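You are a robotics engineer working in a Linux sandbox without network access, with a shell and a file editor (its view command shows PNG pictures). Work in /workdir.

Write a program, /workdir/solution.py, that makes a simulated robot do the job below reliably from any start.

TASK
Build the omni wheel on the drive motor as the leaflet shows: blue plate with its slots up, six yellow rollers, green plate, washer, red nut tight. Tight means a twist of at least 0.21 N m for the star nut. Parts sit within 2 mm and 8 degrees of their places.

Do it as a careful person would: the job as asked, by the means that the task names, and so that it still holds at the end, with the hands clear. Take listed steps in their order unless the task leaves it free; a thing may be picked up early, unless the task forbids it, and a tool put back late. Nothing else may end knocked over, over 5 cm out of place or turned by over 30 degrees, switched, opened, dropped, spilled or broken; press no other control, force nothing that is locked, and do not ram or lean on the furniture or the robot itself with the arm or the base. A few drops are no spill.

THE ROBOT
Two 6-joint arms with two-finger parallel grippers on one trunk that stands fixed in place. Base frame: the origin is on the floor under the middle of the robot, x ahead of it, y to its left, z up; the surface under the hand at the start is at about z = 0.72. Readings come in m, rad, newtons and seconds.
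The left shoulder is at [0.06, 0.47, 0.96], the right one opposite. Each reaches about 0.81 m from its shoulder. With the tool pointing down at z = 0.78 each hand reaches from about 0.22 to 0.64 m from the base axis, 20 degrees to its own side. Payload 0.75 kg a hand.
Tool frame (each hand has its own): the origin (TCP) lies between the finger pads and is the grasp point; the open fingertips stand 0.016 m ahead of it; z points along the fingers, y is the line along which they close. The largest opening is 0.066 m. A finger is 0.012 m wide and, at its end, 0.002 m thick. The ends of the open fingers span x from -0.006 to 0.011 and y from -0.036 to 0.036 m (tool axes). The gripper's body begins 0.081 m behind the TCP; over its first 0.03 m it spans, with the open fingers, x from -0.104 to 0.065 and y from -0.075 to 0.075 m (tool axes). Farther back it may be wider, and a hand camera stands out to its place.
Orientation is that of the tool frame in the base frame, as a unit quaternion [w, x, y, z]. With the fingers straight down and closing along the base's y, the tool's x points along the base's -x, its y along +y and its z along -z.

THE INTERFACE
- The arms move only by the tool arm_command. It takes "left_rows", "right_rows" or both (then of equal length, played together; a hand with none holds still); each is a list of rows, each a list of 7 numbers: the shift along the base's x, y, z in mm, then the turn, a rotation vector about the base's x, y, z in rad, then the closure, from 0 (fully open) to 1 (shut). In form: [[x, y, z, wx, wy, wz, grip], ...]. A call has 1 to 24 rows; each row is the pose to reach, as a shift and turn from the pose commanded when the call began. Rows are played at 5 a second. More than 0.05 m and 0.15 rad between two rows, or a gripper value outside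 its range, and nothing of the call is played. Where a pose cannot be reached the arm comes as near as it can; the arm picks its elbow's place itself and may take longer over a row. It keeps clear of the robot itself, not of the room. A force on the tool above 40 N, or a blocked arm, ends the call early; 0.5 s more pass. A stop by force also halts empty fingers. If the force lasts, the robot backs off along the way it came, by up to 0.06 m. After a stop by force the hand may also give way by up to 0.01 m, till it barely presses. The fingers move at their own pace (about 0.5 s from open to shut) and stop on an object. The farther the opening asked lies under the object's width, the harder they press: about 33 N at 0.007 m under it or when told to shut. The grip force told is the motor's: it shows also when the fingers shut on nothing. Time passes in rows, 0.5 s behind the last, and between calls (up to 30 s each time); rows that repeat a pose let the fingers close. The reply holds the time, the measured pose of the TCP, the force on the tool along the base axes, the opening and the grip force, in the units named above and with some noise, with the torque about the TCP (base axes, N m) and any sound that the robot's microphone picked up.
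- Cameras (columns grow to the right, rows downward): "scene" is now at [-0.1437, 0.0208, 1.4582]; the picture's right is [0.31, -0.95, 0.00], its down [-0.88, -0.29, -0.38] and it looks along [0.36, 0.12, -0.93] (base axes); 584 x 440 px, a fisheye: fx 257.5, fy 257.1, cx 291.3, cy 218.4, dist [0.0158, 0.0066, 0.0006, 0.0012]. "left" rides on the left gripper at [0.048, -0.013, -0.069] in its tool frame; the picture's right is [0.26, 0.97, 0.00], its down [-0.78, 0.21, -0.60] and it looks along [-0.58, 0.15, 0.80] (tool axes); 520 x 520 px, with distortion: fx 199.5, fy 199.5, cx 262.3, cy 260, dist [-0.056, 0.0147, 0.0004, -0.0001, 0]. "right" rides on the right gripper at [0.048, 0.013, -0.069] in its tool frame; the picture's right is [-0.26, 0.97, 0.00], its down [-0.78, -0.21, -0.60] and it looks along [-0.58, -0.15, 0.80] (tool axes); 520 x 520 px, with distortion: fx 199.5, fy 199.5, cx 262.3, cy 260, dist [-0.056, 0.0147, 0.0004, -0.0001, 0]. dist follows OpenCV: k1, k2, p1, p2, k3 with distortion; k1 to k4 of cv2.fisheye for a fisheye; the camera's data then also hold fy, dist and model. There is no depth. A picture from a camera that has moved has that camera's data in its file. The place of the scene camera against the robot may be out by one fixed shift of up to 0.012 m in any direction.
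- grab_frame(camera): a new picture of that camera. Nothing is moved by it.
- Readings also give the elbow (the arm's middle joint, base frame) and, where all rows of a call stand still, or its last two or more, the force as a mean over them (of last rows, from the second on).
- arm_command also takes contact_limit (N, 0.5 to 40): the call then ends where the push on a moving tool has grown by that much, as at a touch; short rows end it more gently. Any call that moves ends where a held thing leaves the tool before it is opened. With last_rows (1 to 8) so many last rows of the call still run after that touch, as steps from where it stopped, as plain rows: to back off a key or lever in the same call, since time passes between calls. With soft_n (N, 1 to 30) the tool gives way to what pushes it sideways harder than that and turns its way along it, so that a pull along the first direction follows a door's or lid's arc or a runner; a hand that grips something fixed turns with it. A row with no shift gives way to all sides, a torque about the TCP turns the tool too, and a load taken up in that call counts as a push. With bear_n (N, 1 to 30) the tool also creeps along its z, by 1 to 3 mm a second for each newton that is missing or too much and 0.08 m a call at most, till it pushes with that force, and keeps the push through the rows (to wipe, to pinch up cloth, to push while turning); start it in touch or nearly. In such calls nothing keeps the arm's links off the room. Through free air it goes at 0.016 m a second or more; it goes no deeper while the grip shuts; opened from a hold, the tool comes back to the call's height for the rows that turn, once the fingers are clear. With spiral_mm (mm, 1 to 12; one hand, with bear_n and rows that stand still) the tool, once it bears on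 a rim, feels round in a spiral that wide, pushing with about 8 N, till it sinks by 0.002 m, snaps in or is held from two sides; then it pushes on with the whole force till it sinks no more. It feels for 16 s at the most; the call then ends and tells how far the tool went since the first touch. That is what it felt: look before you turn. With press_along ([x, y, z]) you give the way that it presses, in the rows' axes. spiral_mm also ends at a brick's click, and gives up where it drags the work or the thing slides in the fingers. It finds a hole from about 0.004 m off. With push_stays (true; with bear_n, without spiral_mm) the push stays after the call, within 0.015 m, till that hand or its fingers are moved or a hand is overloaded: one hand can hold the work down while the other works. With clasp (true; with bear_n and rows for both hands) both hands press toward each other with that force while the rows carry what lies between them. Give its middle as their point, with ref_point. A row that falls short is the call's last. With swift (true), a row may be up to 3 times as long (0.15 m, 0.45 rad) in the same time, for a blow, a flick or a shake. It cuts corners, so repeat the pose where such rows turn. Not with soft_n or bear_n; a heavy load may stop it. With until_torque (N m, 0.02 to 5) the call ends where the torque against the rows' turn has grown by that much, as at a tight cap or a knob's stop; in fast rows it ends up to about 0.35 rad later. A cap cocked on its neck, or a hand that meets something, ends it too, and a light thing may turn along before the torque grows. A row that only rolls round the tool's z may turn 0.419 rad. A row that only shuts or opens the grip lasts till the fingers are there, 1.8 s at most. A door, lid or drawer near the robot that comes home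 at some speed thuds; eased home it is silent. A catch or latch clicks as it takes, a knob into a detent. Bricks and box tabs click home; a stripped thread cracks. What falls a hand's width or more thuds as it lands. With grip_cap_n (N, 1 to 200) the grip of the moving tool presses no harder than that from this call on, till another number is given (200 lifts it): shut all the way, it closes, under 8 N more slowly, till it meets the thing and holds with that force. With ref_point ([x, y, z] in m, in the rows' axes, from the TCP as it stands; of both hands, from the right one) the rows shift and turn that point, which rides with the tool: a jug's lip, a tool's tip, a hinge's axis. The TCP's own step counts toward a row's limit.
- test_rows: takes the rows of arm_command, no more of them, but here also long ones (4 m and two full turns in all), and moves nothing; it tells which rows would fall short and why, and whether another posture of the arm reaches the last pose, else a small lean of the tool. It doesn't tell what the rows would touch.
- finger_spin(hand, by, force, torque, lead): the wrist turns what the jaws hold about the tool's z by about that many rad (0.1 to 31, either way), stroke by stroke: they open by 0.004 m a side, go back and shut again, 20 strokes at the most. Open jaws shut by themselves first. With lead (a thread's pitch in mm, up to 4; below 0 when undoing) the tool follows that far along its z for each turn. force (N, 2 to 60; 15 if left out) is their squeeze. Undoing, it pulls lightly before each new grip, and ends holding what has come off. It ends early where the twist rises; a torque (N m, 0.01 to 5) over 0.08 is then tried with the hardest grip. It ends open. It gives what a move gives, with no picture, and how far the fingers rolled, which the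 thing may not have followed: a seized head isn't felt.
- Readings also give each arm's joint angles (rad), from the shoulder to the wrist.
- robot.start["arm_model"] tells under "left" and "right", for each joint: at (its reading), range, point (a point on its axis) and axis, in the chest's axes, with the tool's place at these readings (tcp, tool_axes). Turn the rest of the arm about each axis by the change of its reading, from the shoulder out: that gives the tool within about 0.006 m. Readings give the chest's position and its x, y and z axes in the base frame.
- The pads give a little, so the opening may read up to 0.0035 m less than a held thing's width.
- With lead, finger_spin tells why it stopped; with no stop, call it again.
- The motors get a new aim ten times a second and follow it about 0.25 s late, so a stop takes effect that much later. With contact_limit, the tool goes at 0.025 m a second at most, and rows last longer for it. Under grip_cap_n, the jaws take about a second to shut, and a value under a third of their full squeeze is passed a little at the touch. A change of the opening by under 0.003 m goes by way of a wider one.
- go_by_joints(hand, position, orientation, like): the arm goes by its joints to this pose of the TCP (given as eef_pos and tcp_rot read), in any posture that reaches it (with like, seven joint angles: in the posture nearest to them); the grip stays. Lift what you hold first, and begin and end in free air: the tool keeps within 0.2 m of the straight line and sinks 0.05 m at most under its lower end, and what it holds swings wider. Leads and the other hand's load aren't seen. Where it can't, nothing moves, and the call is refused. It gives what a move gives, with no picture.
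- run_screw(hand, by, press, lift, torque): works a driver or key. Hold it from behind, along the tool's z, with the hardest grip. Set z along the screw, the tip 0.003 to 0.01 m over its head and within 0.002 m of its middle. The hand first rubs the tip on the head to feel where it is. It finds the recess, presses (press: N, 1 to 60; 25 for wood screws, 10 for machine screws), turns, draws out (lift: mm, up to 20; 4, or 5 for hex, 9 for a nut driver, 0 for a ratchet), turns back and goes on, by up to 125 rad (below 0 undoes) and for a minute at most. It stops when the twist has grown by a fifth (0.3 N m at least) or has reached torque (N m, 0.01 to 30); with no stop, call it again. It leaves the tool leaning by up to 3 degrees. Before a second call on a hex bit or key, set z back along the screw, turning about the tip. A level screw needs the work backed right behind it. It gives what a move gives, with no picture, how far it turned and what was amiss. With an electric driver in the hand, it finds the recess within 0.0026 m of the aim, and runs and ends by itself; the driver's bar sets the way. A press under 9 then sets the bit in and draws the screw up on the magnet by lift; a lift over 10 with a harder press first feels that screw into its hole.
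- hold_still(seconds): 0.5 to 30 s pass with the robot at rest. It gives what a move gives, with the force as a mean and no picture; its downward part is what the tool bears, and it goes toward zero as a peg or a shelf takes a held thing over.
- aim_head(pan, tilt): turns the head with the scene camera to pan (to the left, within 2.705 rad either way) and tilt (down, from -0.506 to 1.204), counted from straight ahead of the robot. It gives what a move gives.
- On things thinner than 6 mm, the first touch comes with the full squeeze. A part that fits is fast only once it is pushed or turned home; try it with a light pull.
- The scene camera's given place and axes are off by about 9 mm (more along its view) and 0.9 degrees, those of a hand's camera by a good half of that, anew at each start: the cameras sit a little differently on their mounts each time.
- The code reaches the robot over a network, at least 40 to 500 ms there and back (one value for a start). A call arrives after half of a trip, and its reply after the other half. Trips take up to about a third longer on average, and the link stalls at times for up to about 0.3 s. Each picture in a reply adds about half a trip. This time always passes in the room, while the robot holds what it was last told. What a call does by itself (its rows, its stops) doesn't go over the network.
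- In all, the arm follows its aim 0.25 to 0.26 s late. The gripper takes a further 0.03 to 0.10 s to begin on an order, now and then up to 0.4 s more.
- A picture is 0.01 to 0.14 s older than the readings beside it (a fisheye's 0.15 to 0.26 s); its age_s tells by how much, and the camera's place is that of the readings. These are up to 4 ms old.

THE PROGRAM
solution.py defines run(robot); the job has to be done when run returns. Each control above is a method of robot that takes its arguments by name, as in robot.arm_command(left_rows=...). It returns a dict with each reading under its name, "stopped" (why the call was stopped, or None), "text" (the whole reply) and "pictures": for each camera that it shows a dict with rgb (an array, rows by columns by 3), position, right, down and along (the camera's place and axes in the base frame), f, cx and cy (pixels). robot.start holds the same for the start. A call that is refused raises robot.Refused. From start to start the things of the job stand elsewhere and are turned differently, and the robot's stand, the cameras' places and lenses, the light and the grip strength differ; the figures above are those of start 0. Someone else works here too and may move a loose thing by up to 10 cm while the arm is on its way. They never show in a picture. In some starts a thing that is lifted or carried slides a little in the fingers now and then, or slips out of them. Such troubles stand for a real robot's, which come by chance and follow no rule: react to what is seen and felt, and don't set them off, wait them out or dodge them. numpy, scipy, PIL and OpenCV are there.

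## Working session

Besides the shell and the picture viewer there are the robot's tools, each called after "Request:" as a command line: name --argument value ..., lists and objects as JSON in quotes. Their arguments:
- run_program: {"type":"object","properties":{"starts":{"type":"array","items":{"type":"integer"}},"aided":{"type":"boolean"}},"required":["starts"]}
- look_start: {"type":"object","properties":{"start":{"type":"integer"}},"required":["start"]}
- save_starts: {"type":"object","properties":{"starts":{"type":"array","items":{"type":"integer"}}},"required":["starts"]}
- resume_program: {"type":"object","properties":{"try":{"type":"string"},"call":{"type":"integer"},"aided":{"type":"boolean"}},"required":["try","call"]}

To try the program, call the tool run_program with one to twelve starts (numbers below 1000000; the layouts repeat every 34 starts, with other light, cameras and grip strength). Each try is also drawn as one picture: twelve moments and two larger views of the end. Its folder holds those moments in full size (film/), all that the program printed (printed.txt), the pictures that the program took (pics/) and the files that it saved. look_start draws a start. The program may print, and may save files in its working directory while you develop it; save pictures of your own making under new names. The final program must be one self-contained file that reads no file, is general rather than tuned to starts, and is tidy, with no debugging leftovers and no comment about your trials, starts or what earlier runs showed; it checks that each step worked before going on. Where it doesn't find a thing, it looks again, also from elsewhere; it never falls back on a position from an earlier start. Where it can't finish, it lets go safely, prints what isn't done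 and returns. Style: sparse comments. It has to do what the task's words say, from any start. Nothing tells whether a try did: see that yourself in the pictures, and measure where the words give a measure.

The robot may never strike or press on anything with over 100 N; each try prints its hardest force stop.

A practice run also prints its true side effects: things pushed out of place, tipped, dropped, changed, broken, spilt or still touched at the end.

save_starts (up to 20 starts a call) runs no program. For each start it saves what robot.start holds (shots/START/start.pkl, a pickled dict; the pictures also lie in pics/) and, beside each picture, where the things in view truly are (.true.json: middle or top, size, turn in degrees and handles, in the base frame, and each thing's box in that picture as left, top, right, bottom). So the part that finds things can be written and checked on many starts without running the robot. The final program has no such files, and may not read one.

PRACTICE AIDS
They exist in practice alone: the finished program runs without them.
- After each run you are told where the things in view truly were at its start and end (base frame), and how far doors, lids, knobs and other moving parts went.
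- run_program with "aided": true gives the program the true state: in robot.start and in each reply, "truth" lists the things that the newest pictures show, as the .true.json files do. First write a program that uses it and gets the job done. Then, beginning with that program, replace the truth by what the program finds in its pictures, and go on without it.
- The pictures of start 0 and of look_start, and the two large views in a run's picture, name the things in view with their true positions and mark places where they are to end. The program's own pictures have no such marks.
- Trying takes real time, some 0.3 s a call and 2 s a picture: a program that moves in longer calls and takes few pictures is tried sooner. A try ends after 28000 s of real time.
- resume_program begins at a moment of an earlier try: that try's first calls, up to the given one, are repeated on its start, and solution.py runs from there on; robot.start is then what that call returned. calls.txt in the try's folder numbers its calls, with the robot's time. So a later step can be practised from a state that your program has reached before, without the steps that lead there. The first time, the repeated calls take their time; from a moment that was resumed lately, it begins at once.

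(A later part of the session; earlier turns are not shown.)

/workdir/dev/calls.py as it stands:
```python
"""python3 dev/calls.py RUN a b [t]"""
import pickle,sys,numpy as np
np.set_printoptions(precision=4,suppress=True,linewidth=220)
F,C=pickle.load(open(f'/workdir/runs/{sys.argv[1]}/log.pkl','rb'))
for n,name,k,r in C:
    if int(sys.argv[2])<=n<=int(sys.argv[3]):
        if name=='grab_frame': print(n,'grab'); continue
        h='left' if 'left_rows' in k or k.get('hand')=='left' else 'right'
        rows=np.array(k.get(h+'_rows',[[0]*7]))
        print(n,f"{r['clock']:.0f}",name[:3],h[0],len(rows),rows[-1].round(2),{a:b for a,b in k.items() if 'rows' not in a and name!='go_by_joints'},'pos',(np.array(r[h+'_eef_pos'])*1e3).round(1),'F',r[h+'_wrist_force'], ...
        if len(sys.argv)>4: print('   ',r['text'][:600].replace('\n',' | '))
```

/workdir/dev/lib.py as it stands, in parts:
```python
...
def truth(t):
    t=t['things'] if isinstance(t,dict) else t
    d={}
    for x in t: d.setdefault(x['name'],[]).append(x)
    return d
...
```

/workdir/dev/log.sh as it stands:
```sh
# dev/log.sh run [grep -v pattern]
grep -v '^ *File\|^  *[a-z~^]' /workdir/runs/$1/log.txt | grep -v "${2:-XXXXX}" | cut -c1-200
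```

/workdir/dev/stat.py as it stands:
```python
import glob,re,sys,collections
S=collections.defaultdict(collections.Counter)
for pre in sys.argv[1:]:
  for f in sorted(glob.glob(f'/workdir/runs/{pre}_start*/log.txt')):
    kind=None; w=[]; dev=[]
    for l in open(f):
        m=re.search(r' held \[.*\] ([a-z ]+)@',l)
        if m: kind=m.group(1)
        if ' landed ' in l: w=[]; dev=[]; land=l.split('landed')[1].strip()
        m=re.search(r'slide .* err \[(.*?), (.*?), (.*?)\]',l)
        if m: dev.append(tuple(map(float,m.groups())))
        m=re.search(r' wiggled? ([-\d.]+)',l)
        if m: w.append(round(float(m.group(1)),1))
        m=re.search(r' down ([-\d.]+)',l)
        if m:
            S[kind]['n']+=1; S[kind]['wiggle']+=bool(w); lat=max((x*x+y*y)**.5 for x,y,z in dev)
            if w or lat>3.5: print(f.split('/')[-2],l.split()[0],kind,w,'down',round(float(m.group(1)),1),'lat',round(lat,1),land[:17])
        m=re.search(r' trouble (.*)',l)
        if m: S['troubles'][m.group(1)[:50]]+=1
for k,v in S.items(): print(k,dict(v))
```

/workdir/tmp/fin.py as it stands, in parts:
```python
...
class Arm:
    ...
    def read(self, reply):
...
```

Request:
run_program --starts '[111,116,123,145]' --aided true

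```text
start 111: the program ran to its end; ended at 1150 s after 690 calls; force stops 0; side effects: none; picture: runs/030_start111/film.png
truly, at the start (base frame, m): slotted plate middle [0.433, 0.01, 0.742], turned -76.0 degrees; wheel roller middle [0.277, 0.455, 0.73], turned 71.0 degrees; wheel roller middle [0.349, -0.031, 0.73], turned 81.0 degrees; wheel roller middle [0.397, 0.507, 0.73], turned -25.0 degrees; wheel roller middle [0.29, 0.174, 0.73], turned 99.0 degrees; wheel roller middle [0.362, 0.166, 0.73], turned -169.0 degrees; wheel roller middle [0.544, 0.16, 0.73], turned 56.0 degrees; cover plate middle [0.554, -0.115, 0.728], turned 85.0 degrees; thick washer middle [0.439, -0.074, 0.741], turned -86.0 degrees; star nut middle [0.325, 0.1, 0.732], turned 18.0 degrees; plate holder middle [0.435, -0.02, 0.731], turned -86.0 degrees; roller holder middle [0.355, 0.35, 0.726], turned -90.0 degrees
truly, at the end (base frame, m): slotted plate middle [0.45, 0.165, 0.805], turned 29.0 degrees; wheel roller middle [0.48, 0.147, 0.807], turned 59.0 degrees; wheel roller middle [0.45, 0.131, 0.807], turned 179.0 degrees; wheel roller middle [0.45, 0.198, 0.807], turned 179.0 degrees; wheel roller middle [0.421, 0.182, 0.807], turned -121.0 degrees; wheel roller middle [0.42, 0.148, 0.807], turned 119.0 degrees; cover plate middle [0.45, 0.165, 0.818], turned 149.0 degrees; thick washer middle [0.451, 0.165, 0.828], turned -123.0 degrees; star nut middle [0.45, 0.165, 0.843], turned -174.0 degrees; roller holder middle [0.355, 0.35, 0.726], turned -90.0 degrees; wheel leaflet middle [0.539, 0.446, 0.853], turned -92.0 degrees
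tight True
real 1889 sim 1150 calls 690 troubles 2

start 116: the program ran to its end; ended at 1094 s after 660 calls; force stops 0; side effects: none; picture: runs/030_start116/film.png
truly, at the start (base frame, m): slotted plate middle [0.375, -0.17, 0.742], turned -77.0 degrees; wheel roller middle [0.415, -0.001, 0.741], turned 7.0 degrees; wheel roller middle [0.33, 0.032, 0.73], turned 110.0 degrees; wheel roller middle [0.287, -0.04, 0.73], turned 113.0 degrees; wheel roller middle [0.29, 0.206, 0.73], turned 12.0 degrees; wheel roller middle [0.282, -0.193, 0.73], turned 145.0 degrees; cover plate middle [0.392, -0.358, 0.728], turned 135.0 degrees; thick washer middle [0.38, -0.255, 0.741], turned -87.0 degrees; star nut middle [0.507, -0.276, 0.732], turned -74.0 degrees; roller holder middle [0.355, 0.15, 0.726], turned -90.0 degrees; wheel leaflet middle [0.529, 0.244, 0.853], turned -90.0 degrees; plate holder middle [0.377, -0.2, 0.731], turned -87.0 degrees
truly, at the end (base frame, m): slotted plate middle [0.45, -0.035, 0.805], turned -149.0 degrees; wheel roller middle [0.42, -0.052, 0.807], turned 120.0 degrees; wheel roller middle [0.479, -0.017, 0.807], turned 121.0 degrees; wheel roller middle [0.421, -0.018, 0.807], turned -119.0 degrees; wheel roller middle [0.45, -0.069, 0.807], turned 0.0 degrees; wheel roller middle [0.479, -0.052, 0.807], turned -120.0 degrees; wheel roller middle [0.45, -0.001, 0.807], turned 1.0 degrees; cover plate middle [0.45, -0.035, 0.818], turned -30.0 degrees; thick washer middle [0.45, -0.035, 0.828], turned 72.0 degrees; star nut middle [0.45, -0.035, 0.843], turned -102.0 degrees; wheel leaflet middle [0.529, 0.244, 0.853], turned -90.0 degrees; plate holder middle [0.377, -0.2, 0.731], turned -87.0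 degrees; roller holder middle [0.361, 0.149, 0.726], turned -93.0 degrees
tight True
real 1821 sim 1094 calls 660 troubles 2

start 123: the program ran to its end; ended at 1118 s after 630 calls; force stops 0; side effects: none; picture: runs/030_start123/film.png
truly, at the start (base frame, m): slotted plate middle [0.439, -0.232, 0.742], turned -45.0 degrees; wheel roller middle [0.495, -0.01, 0.738], turned -161.0 degrees; wheel roller middle [0.291, -0.136, 0.73], turned 101.0 degrees; wheel roller middle [0.354, 0.313, 0.73], turned -89.0 degrees; wheel roller middle [0.395, 0.119, 0.739], turned -126.0 degrees; wheel roller middle [0.278, 0.107, 0.73], turned 147.0 degrees; wheel roller middle [0.297, 0.324, 0.73], turned -144.0 degrees; cover plate middle [0.357, 0.004, 0.728], turned 163.0 degrees; thick washer middle [0.488, -0.301, 0.741], turned -55.0 degrees; star nut middle [0.573, 0.0, 0.732], turned 80.0 degrees; roller holder middle [0.355, 0.15, 0.726], turned -90.0 degrees; plate holder middle [0.456, -0.256, 0.731], turned -55.0 degrees; wheel leaflet middle [0.542, 0.253, 0.853], turned -92.0 degrees
truly, at the end (base frame, m): slotted plate middle [0.45, -0.035, 0.805], turned -91.0 degrees; wheel roller middle [0.42, -0.051, 0.807], turned -62.0 degrees; wheel roller middle [0.479, -0.019, 0.807], turned -61.0 degrees; wheel roller middle [0.479, -0.053, 0.807], turned -121.0 degrees; wheel roller middle [0.451, -0.001, 0.807], turned -1.0 degrees; wheel roller middle [0.421, -0.017, 0.807], turned -121.0 degrees; wheel roller middle [0.449, -0.069, 0.807], turned -3.0 degrees; cover plate middle [0.45, -0.035, 0.818], turned -151.0 degrees; thick washer middle [0.45, -0.034, 0.828], turned -86.0 degrees; star nut middle [0.45, -0.035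, 0.843], turned -83.0 degrees; plate holder middle [0.456, -0.256, 0.731], turned -55.0 degrees; wheel leaflet middle [0.542, 0.253, 0.853], turned -92.0 degrees; roller holder middle [0.356, 0.152, 0.726], turned -90.0 degrees
tight True
real 1833 sim 1118 calls 630 troubles 0

start 145: the program ran to its end; ended at 1179 s after 644 calls; force stops 0; side effects: none; picture: runs/030_start145/film.png
truly, at the start (base frame, m): slotted plate middle [0.433, 0.01, 0.742], turned -76.0 degrees; wheel roller middle [0.277, 0.455, 0.73], turned 71.0 degrees; wheel roller middle [0.349, -0.031, 0.73], turned 81.0 degrees; wheel roller middle [0.397, 0.507, 0.73], turned -25.0 degrees; wheel roller middle [0.29, 0.174, 0.73], turned 99.0 degrees; wheel roller middle [0.362, 0.166, 0.73], turned -169.0 degrees; wheel roller middle [0.544, 0.16, 0.73], turned 56.0 degrees; cover plate middle [0.554, -0.115, 0.728], turned 85.0 degrees; thick washer middle [0.439, -0.074, 0.741], turned -86.0 degrees; star nut middle [0.325, 0.1, 0.732], turned 18.0 degrees; plate holder middle [0.435, -0.02, 0.731], turned -86.0 degrees; roller holder middle [0.355, 0.35, 0.726], turned -90.0 degrees; wheel leaflet middle [0.539, 0.446, 0.853], turned -92.0 degrees
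truly, at the end (base frame, m): slotted plate middle [0.45, 0.165, 0.805], turned 31.0 degrees; wheel roller middle [0.449, 0.199, 0.807], turned 1.0 degrees; wheel roller middle [0.48, 0.148, 0.807], turned 61.0 degrees; wheel roller middle [0.45, 0.131, 0.807], turned -179.0 degrees; wheel roller middle [0.421, 0.147, 0.807], turned -59.0 degrees; wheel roller middle [0.42, 0.182, 0.807], turned -119.0 degrees; cover plate middle [0.45, 0.165, 0.818], turned -89.0 degrees; thick washer middle [0.449, 0.165, 0.828], turned -113.0 degrees; star nut middle [0.45, 0.165, 0.843], turned -179.0 degrees; roller holder middle [0.355, 0.35, 0.726], turned -90.0 degrees; wheel leaflet middle [0.534, 0.454, 0.853], turned -93.0 degrees
tight True
real 1901 sim 1179 calls 644 troubles 4
```

```bash
cd /workdir && cp -r src src_030 && python3 dev/stat.py 030 | tail -7; grep -h "route" runs/030_*/log.txt | awk '{print $4,$5}' | sort | uniq -c; cat > tmp/moved.py <<'E'
exec(open('/workdir/dev/lib.py').read())
for run in sorted(glob.glob(f'/workdir/runs/{sys.argv[1]}*')):
    F,C=pickle.load(open(run+'/log.pkl','rb')); last={}
    for n,name,k,r in C:
        if r.get('truth'):
            for nm,ts in truth(r['truth']).items():
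                if nm in('wheel leaflet','roller holder','plate holder'):
                    c=np.array(ts[0]['centre'])
                    if nm in last and np.linalg.norm(c-last[nm])>0.0015: print(run[14:],n,name,nm,last[nm],c)
                    if nm not in last or np.linalg.norm(c-last[nm])>0.0015: last[nm]=c
E
python3 tmp/moved.py 030; python3 tmp/moved.py 029 | grep -v start111
```

```text
030_start145 415 washer [15.8, 11.3] down 11.3 lat 2.4 [0.1, 0.2, 0.4, -
roller {'n': 29, 'wiggle': 3}
blue plate {'n': 4, 'wiggle': 0}
green plate {'n': 6, 'wiggle': 2}
troubles {'the green plate has to be gripped anew': 2, "the washer doesn't go down": 3, 'the washer has to be gripped anew': 3, 'the grip on the roller failed': 1, 'the roller is no longer where it was': 1, 'the roller has to be gripped anew': 1, 'stopped in row 17 (left hand): the arm was blocked': 1, "the washer can't be made out in the hand": 2}
washer {'n': 10, 'wiggle': 3}
nut {'n': 5, 'wiggle': 0}
    115 2 0.04
      2 3 0.01
     87 3 0.04
      2 4 0.01
     19 4 0.04
030_start116 110 arm_command roller holder [0.355 0.15  0.726] [0.361 0.149 0.726]
030_start123 314 arm_command roller holder [0.355 0.15  0.726] [0.356 0.152 0.726]
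030_start145 39 arm_command wheel leaflet [0.539 0.446 0.853] [0.534 0.454 0.853]
029_start122 50 arm_command plate holder [ 0.422 -0.195  0.731] [ 0.419 -0.198  0.731]
029_start126 39 arm_command plate holder [ 0.438 -0.078  0.731] [ 0.438 -0.076  0.731]
029_start135 407 arm_command roller holder [0.343 0.048 0.726] [0.341 0.048 0.726]
```

```bash
cd /workdir && sh dev/log.sh 030_start145 "fit#\|checkpoint\|gate" | cut -c1-200 | awk '$1>=24 && $1<=44'; python3 dev/calls.py 030_start145 36 43 | cut -c1-240; for r in 145 111 116; do echo == $r; sh dev/log.sh 030_start$r "fit#\|checkpoint\|gate\|follow\|slide\|route\|choose" | cut -c1-200 | awk '/plan .* washer/{p=1} /plan .* nut/{p=0} p'; done
```

```text
  24    71   follow l err [-0.4, 0.1, 0.1, -0.0, -0.2, 0.1] half [2.8, 6.4, 12.2, 1.5, 1.6, 5.1] bend 1.53
  25    71 shadow roller@[537.9, 168.3, 728.3] yaw 56.7 tilt 0.0 | err [-6.1, 8.3, -1.7] yaw 0.7 tilt 0 3.8 inf
  25    71 plan left roller@[537.9, 168.3, 728.3] yaw 56.7 tilt 0.0 | err [-6.1, 8.3, -1.7] yaw 0.7 tilt 0 1 aside
  26    74 route 4 0.04
  28    82   follow l err [0.5, 0.1, 1.1, -0.0, -0.1, 0.2] half [2.6, 6.5, 12.1, 1.5, 1.6, 4.8] bend 0.94
  29    82 seen roller@[537.7, 167.4, 729.1] yaw 57.0 tilt 0.1 | err [-6.3, 7.4, -0.9] yaw 1.0 tilt 0
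  30    84   follow l err [-3.0, 0.1, -2.5, 0.2, 0.4, -0.1] half [2.5, 6.6, 12.1, 1.4, 1.7, 5.0] bend 0.95
  31    85   slide [3.1, -0.1, -3.5] extra [3.3, -0.6, 4.4] err [-0.1, -1.6, 2.3] | q-pred [-2.3, 2.4, -14.1, 0.3, 8.7, 1.4] pred [3, 19, -25, 0, 18, 0]
  32    85 seen roller@[537.5, 167.7, 729.3] yaw 56.7 tilt 0.1 | err [-6.5, 7.7, -0.7] yaw 0.7 tilt 0
  33    87   slide [0.3, 1.7, -11.8] extra [0.7, -0.5, -0.4] err [-0.3, -1.1, -0.2] | q-pred [-2.2, 1.8, -3.4, 0.9, 4.7, -0.7] pred [3, 22, 0, 0, -22, 0]
  34    89   slide [1.0, 0.7, -6.2] extra [0.4, -0.3, -0.1] err [-0.4, -0.0, -0.6] | q-pred [-0.3, -1.1, 4.5, -0.4, -4.7, 1.9] pred [2, 14, -6, 0, -8, 0]
  34    89 landed [0.4, 0.0, 0.6, -0.6, -0.9, 0.2]
  35    90   slide [0.4, 0.0, -1.4] extra [0.0, -0.0, 0.0] err [1.0, -0.7, 0.5] | q-pred [-0.2, 1.7, -5.4, 0.4, 1.1, -0.2] pred [0, 4, -3, 0, -1, 0]
  36    92 closed 0.0192 33.0
  37    94   follow l err [-1.4, 1.2, -8.6, 0.4, 0.5, 0.0] half [2.9, 6.6, 6.4, 2.5, 1.6, 4.6] bend 0.89
  38    94 held [-0.1, 0.1, -1.5, -0.2, -1.2, -0.1] roller@[538.6, 166.7, 760.5] yaw 56.7 tilt 1.0 | err [-6.4, 6.7, -1.5] yaw 0.7 tilt 9
  38    94 stopover 3.818152002701177 0 [0.2995 0.0022 0.7305]
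  38    94 route 3 0.01
  39    99 STOPPED stopped in row 17 (left hand): the arm was blocked (hand on something outside); the commanded pose is now the measured one
  39    99 trouble stopped in row 17 (left hand): the arm was blocked (hand on something outside); the commanded pose is now the measured one
  40   100 stopover 3.7118819523048767 0 [0.3353 0.0266 0.7305]
  40   100 route 3 0.04
  42   107   follow l err [-1.1, 1.0, -6.9, 0.6, 0.5, 0.2] half [2.9, 6.6, 6.4, 2.5, 1.6, 4.6] bend 1.22
  43   107 held [0.1, 0.1, -1.7, -0.2, -1.4, -0.1] roller@[333.9, 27.7, 761.8] yaw -149.8 tilt 0.1 | err [-5.1, 6.7, -1.2] yaw 0.2 tilt 4
  44   109   follow l err [0.9, -1.1, 4.3, -0.4, -0.5, -0.3] half [2.9, 9.3, 6.3, 2.3, 1.3, 4.5] bend 1.23
36 92 arm l 2 [0. 0. 0. 0. 0. 0. 1.] {} pos [543.9 154.9 744.2] F [-0.6, 1.0, 0.8] T [0.07, 0.03, 0.0] open 0.0192 33.0 
37 94 arm l 6 [ 0.88 -4.47 46.01 -0.01 -0.02 -0.01  1.  ] {} pos [542.2 155.8 773.5] F [3.1, -1.2, -3.9] T [0.0, -0.05, -0.04] open 0.0192 33.0 
38 grab
39 99 arm l 24 [-94.44 -85.92  50.35  -0.13   0.2    0.88   1.  ] {} pos [527.3 184.7 768.7] F [-4.4, 1.9, 0.5] T [0.08, 0.05, 0.07] open 0.0192 32.4 stopped in row 17 (left hand): the arm was blocked (hand on 
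40 100 hol r 1 [0 0 0 0 0 0 0] {'seconds': 0.5} pos [ 267.8 -469.1 1004. ] F [1.4, 0.2, 0.1] T [0.01, 0.01, -0.01] open 0.066 0.0 
41 102 go_ l 1 [0 0 0 0 0 0 0] {} pos [528.4 184.1 768.9] F [0.7, 0.1, -0.1] T [-0.05, -0.02, 0.01] open 0.0192 33.5 
42 107 arm l 24 [-190.45 -166.76   13.06   -0.22    0.25    2.1     1.  ] {} pos [340.2  21.1 774.1] F [4.4, -6.7, -3.0] T [0.04, 0.02, -0.04] open 0.0192 33.2 
43 grab
== 145
 385   650 plan left washer@[432.6, -68.5, 740.7] yaw -0.7 tilt 0.1 | err [-6.4, 6.5, -0.3] yaw 0.0 tilt 0 5 0
 388   655 seen washer@[433.0, -67.7, 741.1] yaw -1.0 tilt 0.4 | err [-6.0, 7.3, 0.1] yaw -0.0 tilt 0
 391   659 seen washer@[432.8, -67.4, 740.9] yaw -1.2 tilt 0.1 | err [-6.2, 7.6, -0.1] yaw 0.0 tilt 0
 398   668 seen washer@[432.5, -67.2, 740.7] yaw -1.3 tilt 0.1 | err [-6.5, 7.8, -0.3] yaw 0.0 tilt 0
 400   672 landed [-0.7, -0.4, -0.0, 0.1, 0.3, -0.1]
 402   674 closed 0.0238 32.8
 404   676 held [-1.8, -1.1, -1.7, -1.8, 1.3, 1.0] washer@[432.1, -67.8, 773.7] yaw -1.0 tilt 2.6 | err [-6.9, 8.2, -2.3] yaw -0.0 tilt 3
 406   682 held [-1.7, -1.3, -1.5, -1.8, 1.1, 1.0] washer@[443.8, 170.8, 876.4] yaw 105.5 tilt 0.5 | err [-8.2, 2.8, -0.6] yaw 0.0 tilt 0
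 409   686 held [-1.7, -1.3, -1.5, -2.0, 1.1, 1.0] washer@[444.1, 170.1, 855.4] yaw 105.7 tilt 0.6 | err [-7.9, 3.1, -0.6] yaw -0.0 tilt 0
 413   692 landed [0.1, 0.2, 0.4, -0.5, -0.1, -0.4]
 414   693 wiggle 15.773918425873722
 415   699 wiggled 11.264794613083605
 415   699 down 11.264794613083605
 416   700 trouble the washer doesn't go down
 420   705 trouble the washer can't be made out in the hand
 423   709 trouble the washer can't be made out in the hand
 424   711 stopover 5.489673020985439 1 [0.2949 0.0414 0.72  ]
 427   722 held [-1.7, -1.3, -1.5, -2.0, 1.1, 1.0] washer@[291.8, 40.8, 759.3] yaw -60.1 tilt 0.1 | err [-5.2, 6.8, -0.7] yaw -0.0 tilt 28
 430   726 held [-1.7, -1.3, -1.5, -2.0, 1.1, 1.0] washer@[295.2, 41.9, 739.5] yaw -59.9 tilt 0.3 | err [-4.8, 6.9, -0.5] yaw 0.0 tilt 28
 432   729 landed [-0.7, 0.3, -0.5, 0.7, 0.2, -0.0]
 434   732 down 1.5583614551493152
 438   736 trouble the washer has to be gripped anew
 439   738 plan left washer@[295.6, 41.4, 723.9] yaw -59.9 tilt 0.4 | err [-5.4, 8.4, 1.9] yaw -0.0 tilt 0 1 0
 443   749 seen washer@[294.9, 38.3, 721.4] yaw -60.0 tilt 0.2 | err [-6.1, 5.3, -0.6] yaw 0.0 tilt 0
 446   753 seen washer@[295.2, 38.4, 721.7] yaw -59.7 tilt 0.4 | err [-5.8, 5.4, -0.3] yaw 0.0 tilt 0
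 448   756 landed [-0.2, -0.5, 0.6, -0.2, 0.0, 0.9]
 450   759 closed 0.0245 33.4
 452   761 held [0.1, 0.2, 0.2, 0.1, -0.4, -0.9] washer@[294.9, 38.3, 756.1] yaw -59.7 tilt 0.1 | err [-5.1, 5.3, -1.9] yaw 0.0 tilt 0
 454   764 held [0.3, 0.1, 0.0, -0.2, -0.4, -0.9] washer@[443.7, 172.6, 874.3] yaw -14.7 tilt 0.8 | err [-7.3, 6.6, -1.7] yaw -0.0 tilt 1
 457   768 held [0.3, 0.1, 0.0, -0.4, -0.5, -0.8] washer@[441.9, 170.5, 855.8] yaw -14.9 tilt 0.2 | err [-7.1, 5.5, -1.2] yaw -0.0 tilt 0
 460   773 landed [0.1, -0.2, 0.3, 0.2, -0.2, 0.4]
 462   776 down 2.4807049677302295
 466   781 sits [-0.6, 0.4, -0.6, 0.2, 0.5, -0.3] washer@[442.4, 170.7, 827.2] yaw -14.9 tilt 0.6 | err [-6.6, 5.7, -0.8] yaw 0.0 tilt 0
== 111
 368   568 plan left washer@[432.8, -70.2, 740.7] yaw 0.1 tilt 0.1 | err [-6.2, 3.8, -0.3] yaw 0.0 tilt 0 5 0
 371   573 seen washer@[432.2, -68.5, 741.7] yaw 1.9 tilt 0.2 | err [-6.8, 5.5, 0.7] yaw 0.0 tilt 0
 374   576 seen washer@[432.0, -68.1, 741.2] yaw 2.3 tilt 0.4 | err [-7.0, 5.9, 0.2] yaw 0.0 tilt 0
 376   579 landed [-0.2, 0.3, 0.6, -0.5, -0.1, 0.7]
 378   581 closed 0.0242 21.7
 380   583 held [0.6, -0.2, -1.8, 0.2, 0.8, -1.0] washer@[431.4, -68.1, 775.3] yaw 2.3 tilt 0.5 | err [-7.6, 6.9, 0.3] yaw 0.0 tilt 2
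 382   588 held [0.6, -0.3, -1.7, 0.5, 0.6, -1.1] washer@[442.2, 169.8, 876.2] yaw 90.2 tilt 0.3 | err [-10.8, 1.8, 1.2] yaw 0.0 tilt 1
 385   591 held [0.6, -0.2, -1.5, 0.7, 0.5, -1.2] washer@[444.3, 168.0, 855.7] yaw 90.6 tilt 0.5 | err [-9.7, 3.0, 0.7] yaw 0.0 tilt 1
 388   596 landed [0.1, 0.4, 0.9, 0.4, 0.3, 0.6]
 389   597 wiggle 17.7237662244456
 390   602 wiggled 11.611087709302526
 390   602 down 11.611087709302526
 391   603 trouble the washer doesn't go down
 395   608 held [-2.5, -0.7, 3.4, -0.9, 23.6, 0.1] washer@[440.8, 170.1, 872.7] yaw 92.2 tilt 23.0 | err [-12.2, 2.1, -2.3] yaw -0.0 tilt 40
 398   612 held [-2.5, -0.9, 3.1, -1.0, 23.8, 0.1] washer@[443.9, 169.3, 855.5] yaw 90.7 tilt 0.2 | err [-11.1, 2.3, -4.5] yaw -0.0 tilt 17
 400   615 landed [-0.2, -0.4, 0.3, 0.0, -0.1, 0.0]
 402   618 wiggle 9.827571590956484
 403   623 wiggled 2.5836008884887463
 403   623 down 2.5836008884887463
 404   624 trouble the washer doesn't go down
 406   627 stopover 7.091169797381298 5 [0.3345 0.4725 0.723 ]
 409   640 held [-2.5, -0.9, 3.1, -1.0, 23.8, 0.1] washer@[336.3, 470.7, 763.3] yaw -44.1 tilt 14.0 | err [-10.7, 8.7, -3.7] yaw -0.0 tilt 72
 412   643 held [-2.5, -0.9, 3.1, -1.0, 23.8, 0.1] washer@[335.8, 473.9, 740.7] yaw -43.9 tilt 14.1 | err [-10.2, 7.9, -4.3] yaw -0.0 tilt 72
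 414   646 landed [-0.8, -0.4, -0.2, -0.3, 1.4, -0.6]
 416   649 down 2.706705430452372
 420   653 trouble the washer has to be gripped anew
 443   699 spotted washer@[334.5, 466.1, 740.8] yaw 0.1 tilt 0.1 | err [-16.5, -9.9, 18.8] yaw 0.0 tilt 0
 443   699 plan left washer@[334.5, 466.1, 740.8] yaw 0.1 tilt 0.1 | err [-16.5, -9.9, 18.8] yaw 0.0 tilt 0 0 0
 446   704 seen washer@[337.6, 478.2, 733.6] yaw -0.5 tilt 13.2 | err [-13.4, 2.2, 11.6] yaw 0.0 tilt 0
 448   706 seen washer@[339.5, 480.8, 723.7] yaw 0.8 tilt 1.1 | err [-11.5, 4.8, 1.7] yaw -0.0 tilt 0
 450   711 seen washer@[340.5, 479.3, 722.5] yaw 0.8 tilt 0.3 | err [-10.5, 3.3, 0.5] yaw 0.0 tilt 0
 453   715 seen washer@[340.4, 479.2, 722.4] yaw 0.9 tilt 0.2 | err [-10.6, 3.2, 0.4] yaw -0.0 tilt 0
 455   717 landed [-0.9, 0.1, 0.0, -0.1, -0.1, -0.2]
 457   720 closed 0.025 20.8
 459   722 held [0.1, 0.2, 1.3, 0.8, 2.1, 0.3] washer@[339.5, 478.5, 759.3] yaw 0.5 tilt 3.2 | err [-11.5, 3.5, -0.7] yaw 0.0 tilt 0
 459   722 stopover 4.988232116953155 0 [0.2956 0.     0.72  ]
 462   729 held [0.3, 0.0, 1.4, 0.6, 1.3, 0.2] washer@[295.8, -0.6, 761.6] yaw 29.8 tilt 0.3 | err [-5.2, 2.4, -0.4] yaw -0.0 tilt 2
 465   732 held [0.3, -0.1, 1.4, 0.1, 1.4, 0.0] washer@[292.9, 2.8, 739.0] yaw 30.1 tilt 0.9 | err [-5.1, 2.8, 0.0] yaw -0.0 tilt 3
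 467   735 landed [0.9, -0.1, 1.2, -0.9, -1.2, -0.1]
 469   738 down -0.0735257205746187
 473   742 trouble the washer has to be gripped anew
 474   744 plan left washer@[297.1, -2.1, 721.8] yaw 29.7 tilt 1.5 | err [-4.9, 2.9, -0.2] yaw 0.0 tilt 0 0 0
 476   746 seen washer@[297.1, -2.3, 722.2] yaw 29.7 tilt 0.3 | err [-4.9, 2.7, 0.2] yaw -0.0 tilt 0
 479   749 seen washer@[297.0, -2.0, 722.4] yaw 29.6 tilt 0.1 | err [-5.0, 3.0, 0.4] yaw 0.0 tilt 0
 481   752 landed [0.8, -0.5, 0.2, 0.7, 0.5, -0.6]
 483   754 closed 0.0248 20.8
 485   756 held [-0.0, -0.2, 0.9, -0.5, -0.4, 0.1] washer@[295.3, -3.9, 757.9] yaw 29.7 tilt 0.4 | err [-5.7, 3.1, -1.1] yaw -0.0 tilt 1
 487   760 held [-0.1, -0.1, 1.1, -0.5, -0.7, 0.0] washer@[439.1, 172.9, 868.4] yaw 30.8 tilt 1.3 | err [-6.9, 4.9, -0.6] yaw 0.0 tilt 2
 490   763 held [-0.2, -0.2, 1.1, -0.9, -0.3, -0.2] washer@[443.3, 166.2, 856.8] yaw 30.3 tilt 0.6 | err [-7.7, 5.2, -1.2] yaw -0.0 tilt 0
 492   766 landed [-0.2, 0.3, 0.5, 0.6, 0.1, 0.7]
 494   769 down -0.2243241362671622
 498   773 sits [0.1, -0.3, 0.1, 0.2, 0.2, -0.7] washer@[442.7, 169.2, 828.6] yaw 29.9 tilt 0.3 | err [-8.3, 4.2, 0.6] yaw -0.0 tilt 0
== 116
 432   669 plan right washer@[379.0, -252.3, 740.8] yaw -1.7 tilt 0.2 | err [-1.0, 2.7, -0.2] yaw -0.0 tilt 0 0 0
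 435   675 seen washer@[379.0, -252.7, 740.5] yaw -1.6 tilt 0.1 | err [-1.0, 2.3, -0.5] yaw -0.0 tilt 0
 438   679 seen washer@[379.0, -252.5, 740.5] yaw -1.6 tilt 0.1 | err [-1.0, 2.5, -0.5] yaw -0.0 tilt 0
 440   681 landed [-0.4, -0.2, 0.5, 0.8, -0.4, 0.1]
 442   684 closed 0.0245 33.3
 444   685 held [1.4, 0.4, -2.9, 1.6, -0.3, -0.0] washer@[379.8, -249.6, 778.3] yaw -1.4 tilt 1.1 | err [-1.2, 2.4, -1.7] yaw -0.0 tilt 2
 447   694 held [1.4, 0.3, -2.9, 1.6, -0.1, 0.0] washer@[447.0, -31.5, 877.5] yaw 150.5 tilt 0.6 | err [-3.0, 3.5, -1.5] yaw -0.0 tilt 0
 450   698 held [1.3, 0.3, -2.8, 1.8, 0.2, 0.0] washer@[448.4, -30.8, 856.3] yaw 150.2 tilt 0.3 | err [-1.6, 3.2, -1.7] yaw 0.0 tilt 1
 457   706 held [1.2, 0.4, -2.9, 1.8, 0.6, 0.0] washer@[447.8, -30.9, 857.6] yaw 150.9 tilt 0.6 | err [-2.2, 3.1, -1.4] yaw 0.0 tilt 1
 459   709 landed [-0.4, -0.2, -0.6, -0.2, -0.2, -0.6]
 461   712 down -0.10734110635002292
 465   717 sits [-0.0, 0.3, 0.0, 0.2, 0.2, 0.6] washer@[448.0, -31.5, 827.8] yaw 150.9 tilt 0.3 | err [-2.0, 3.5, -0.2] yaw 0.0 tilt 0
```

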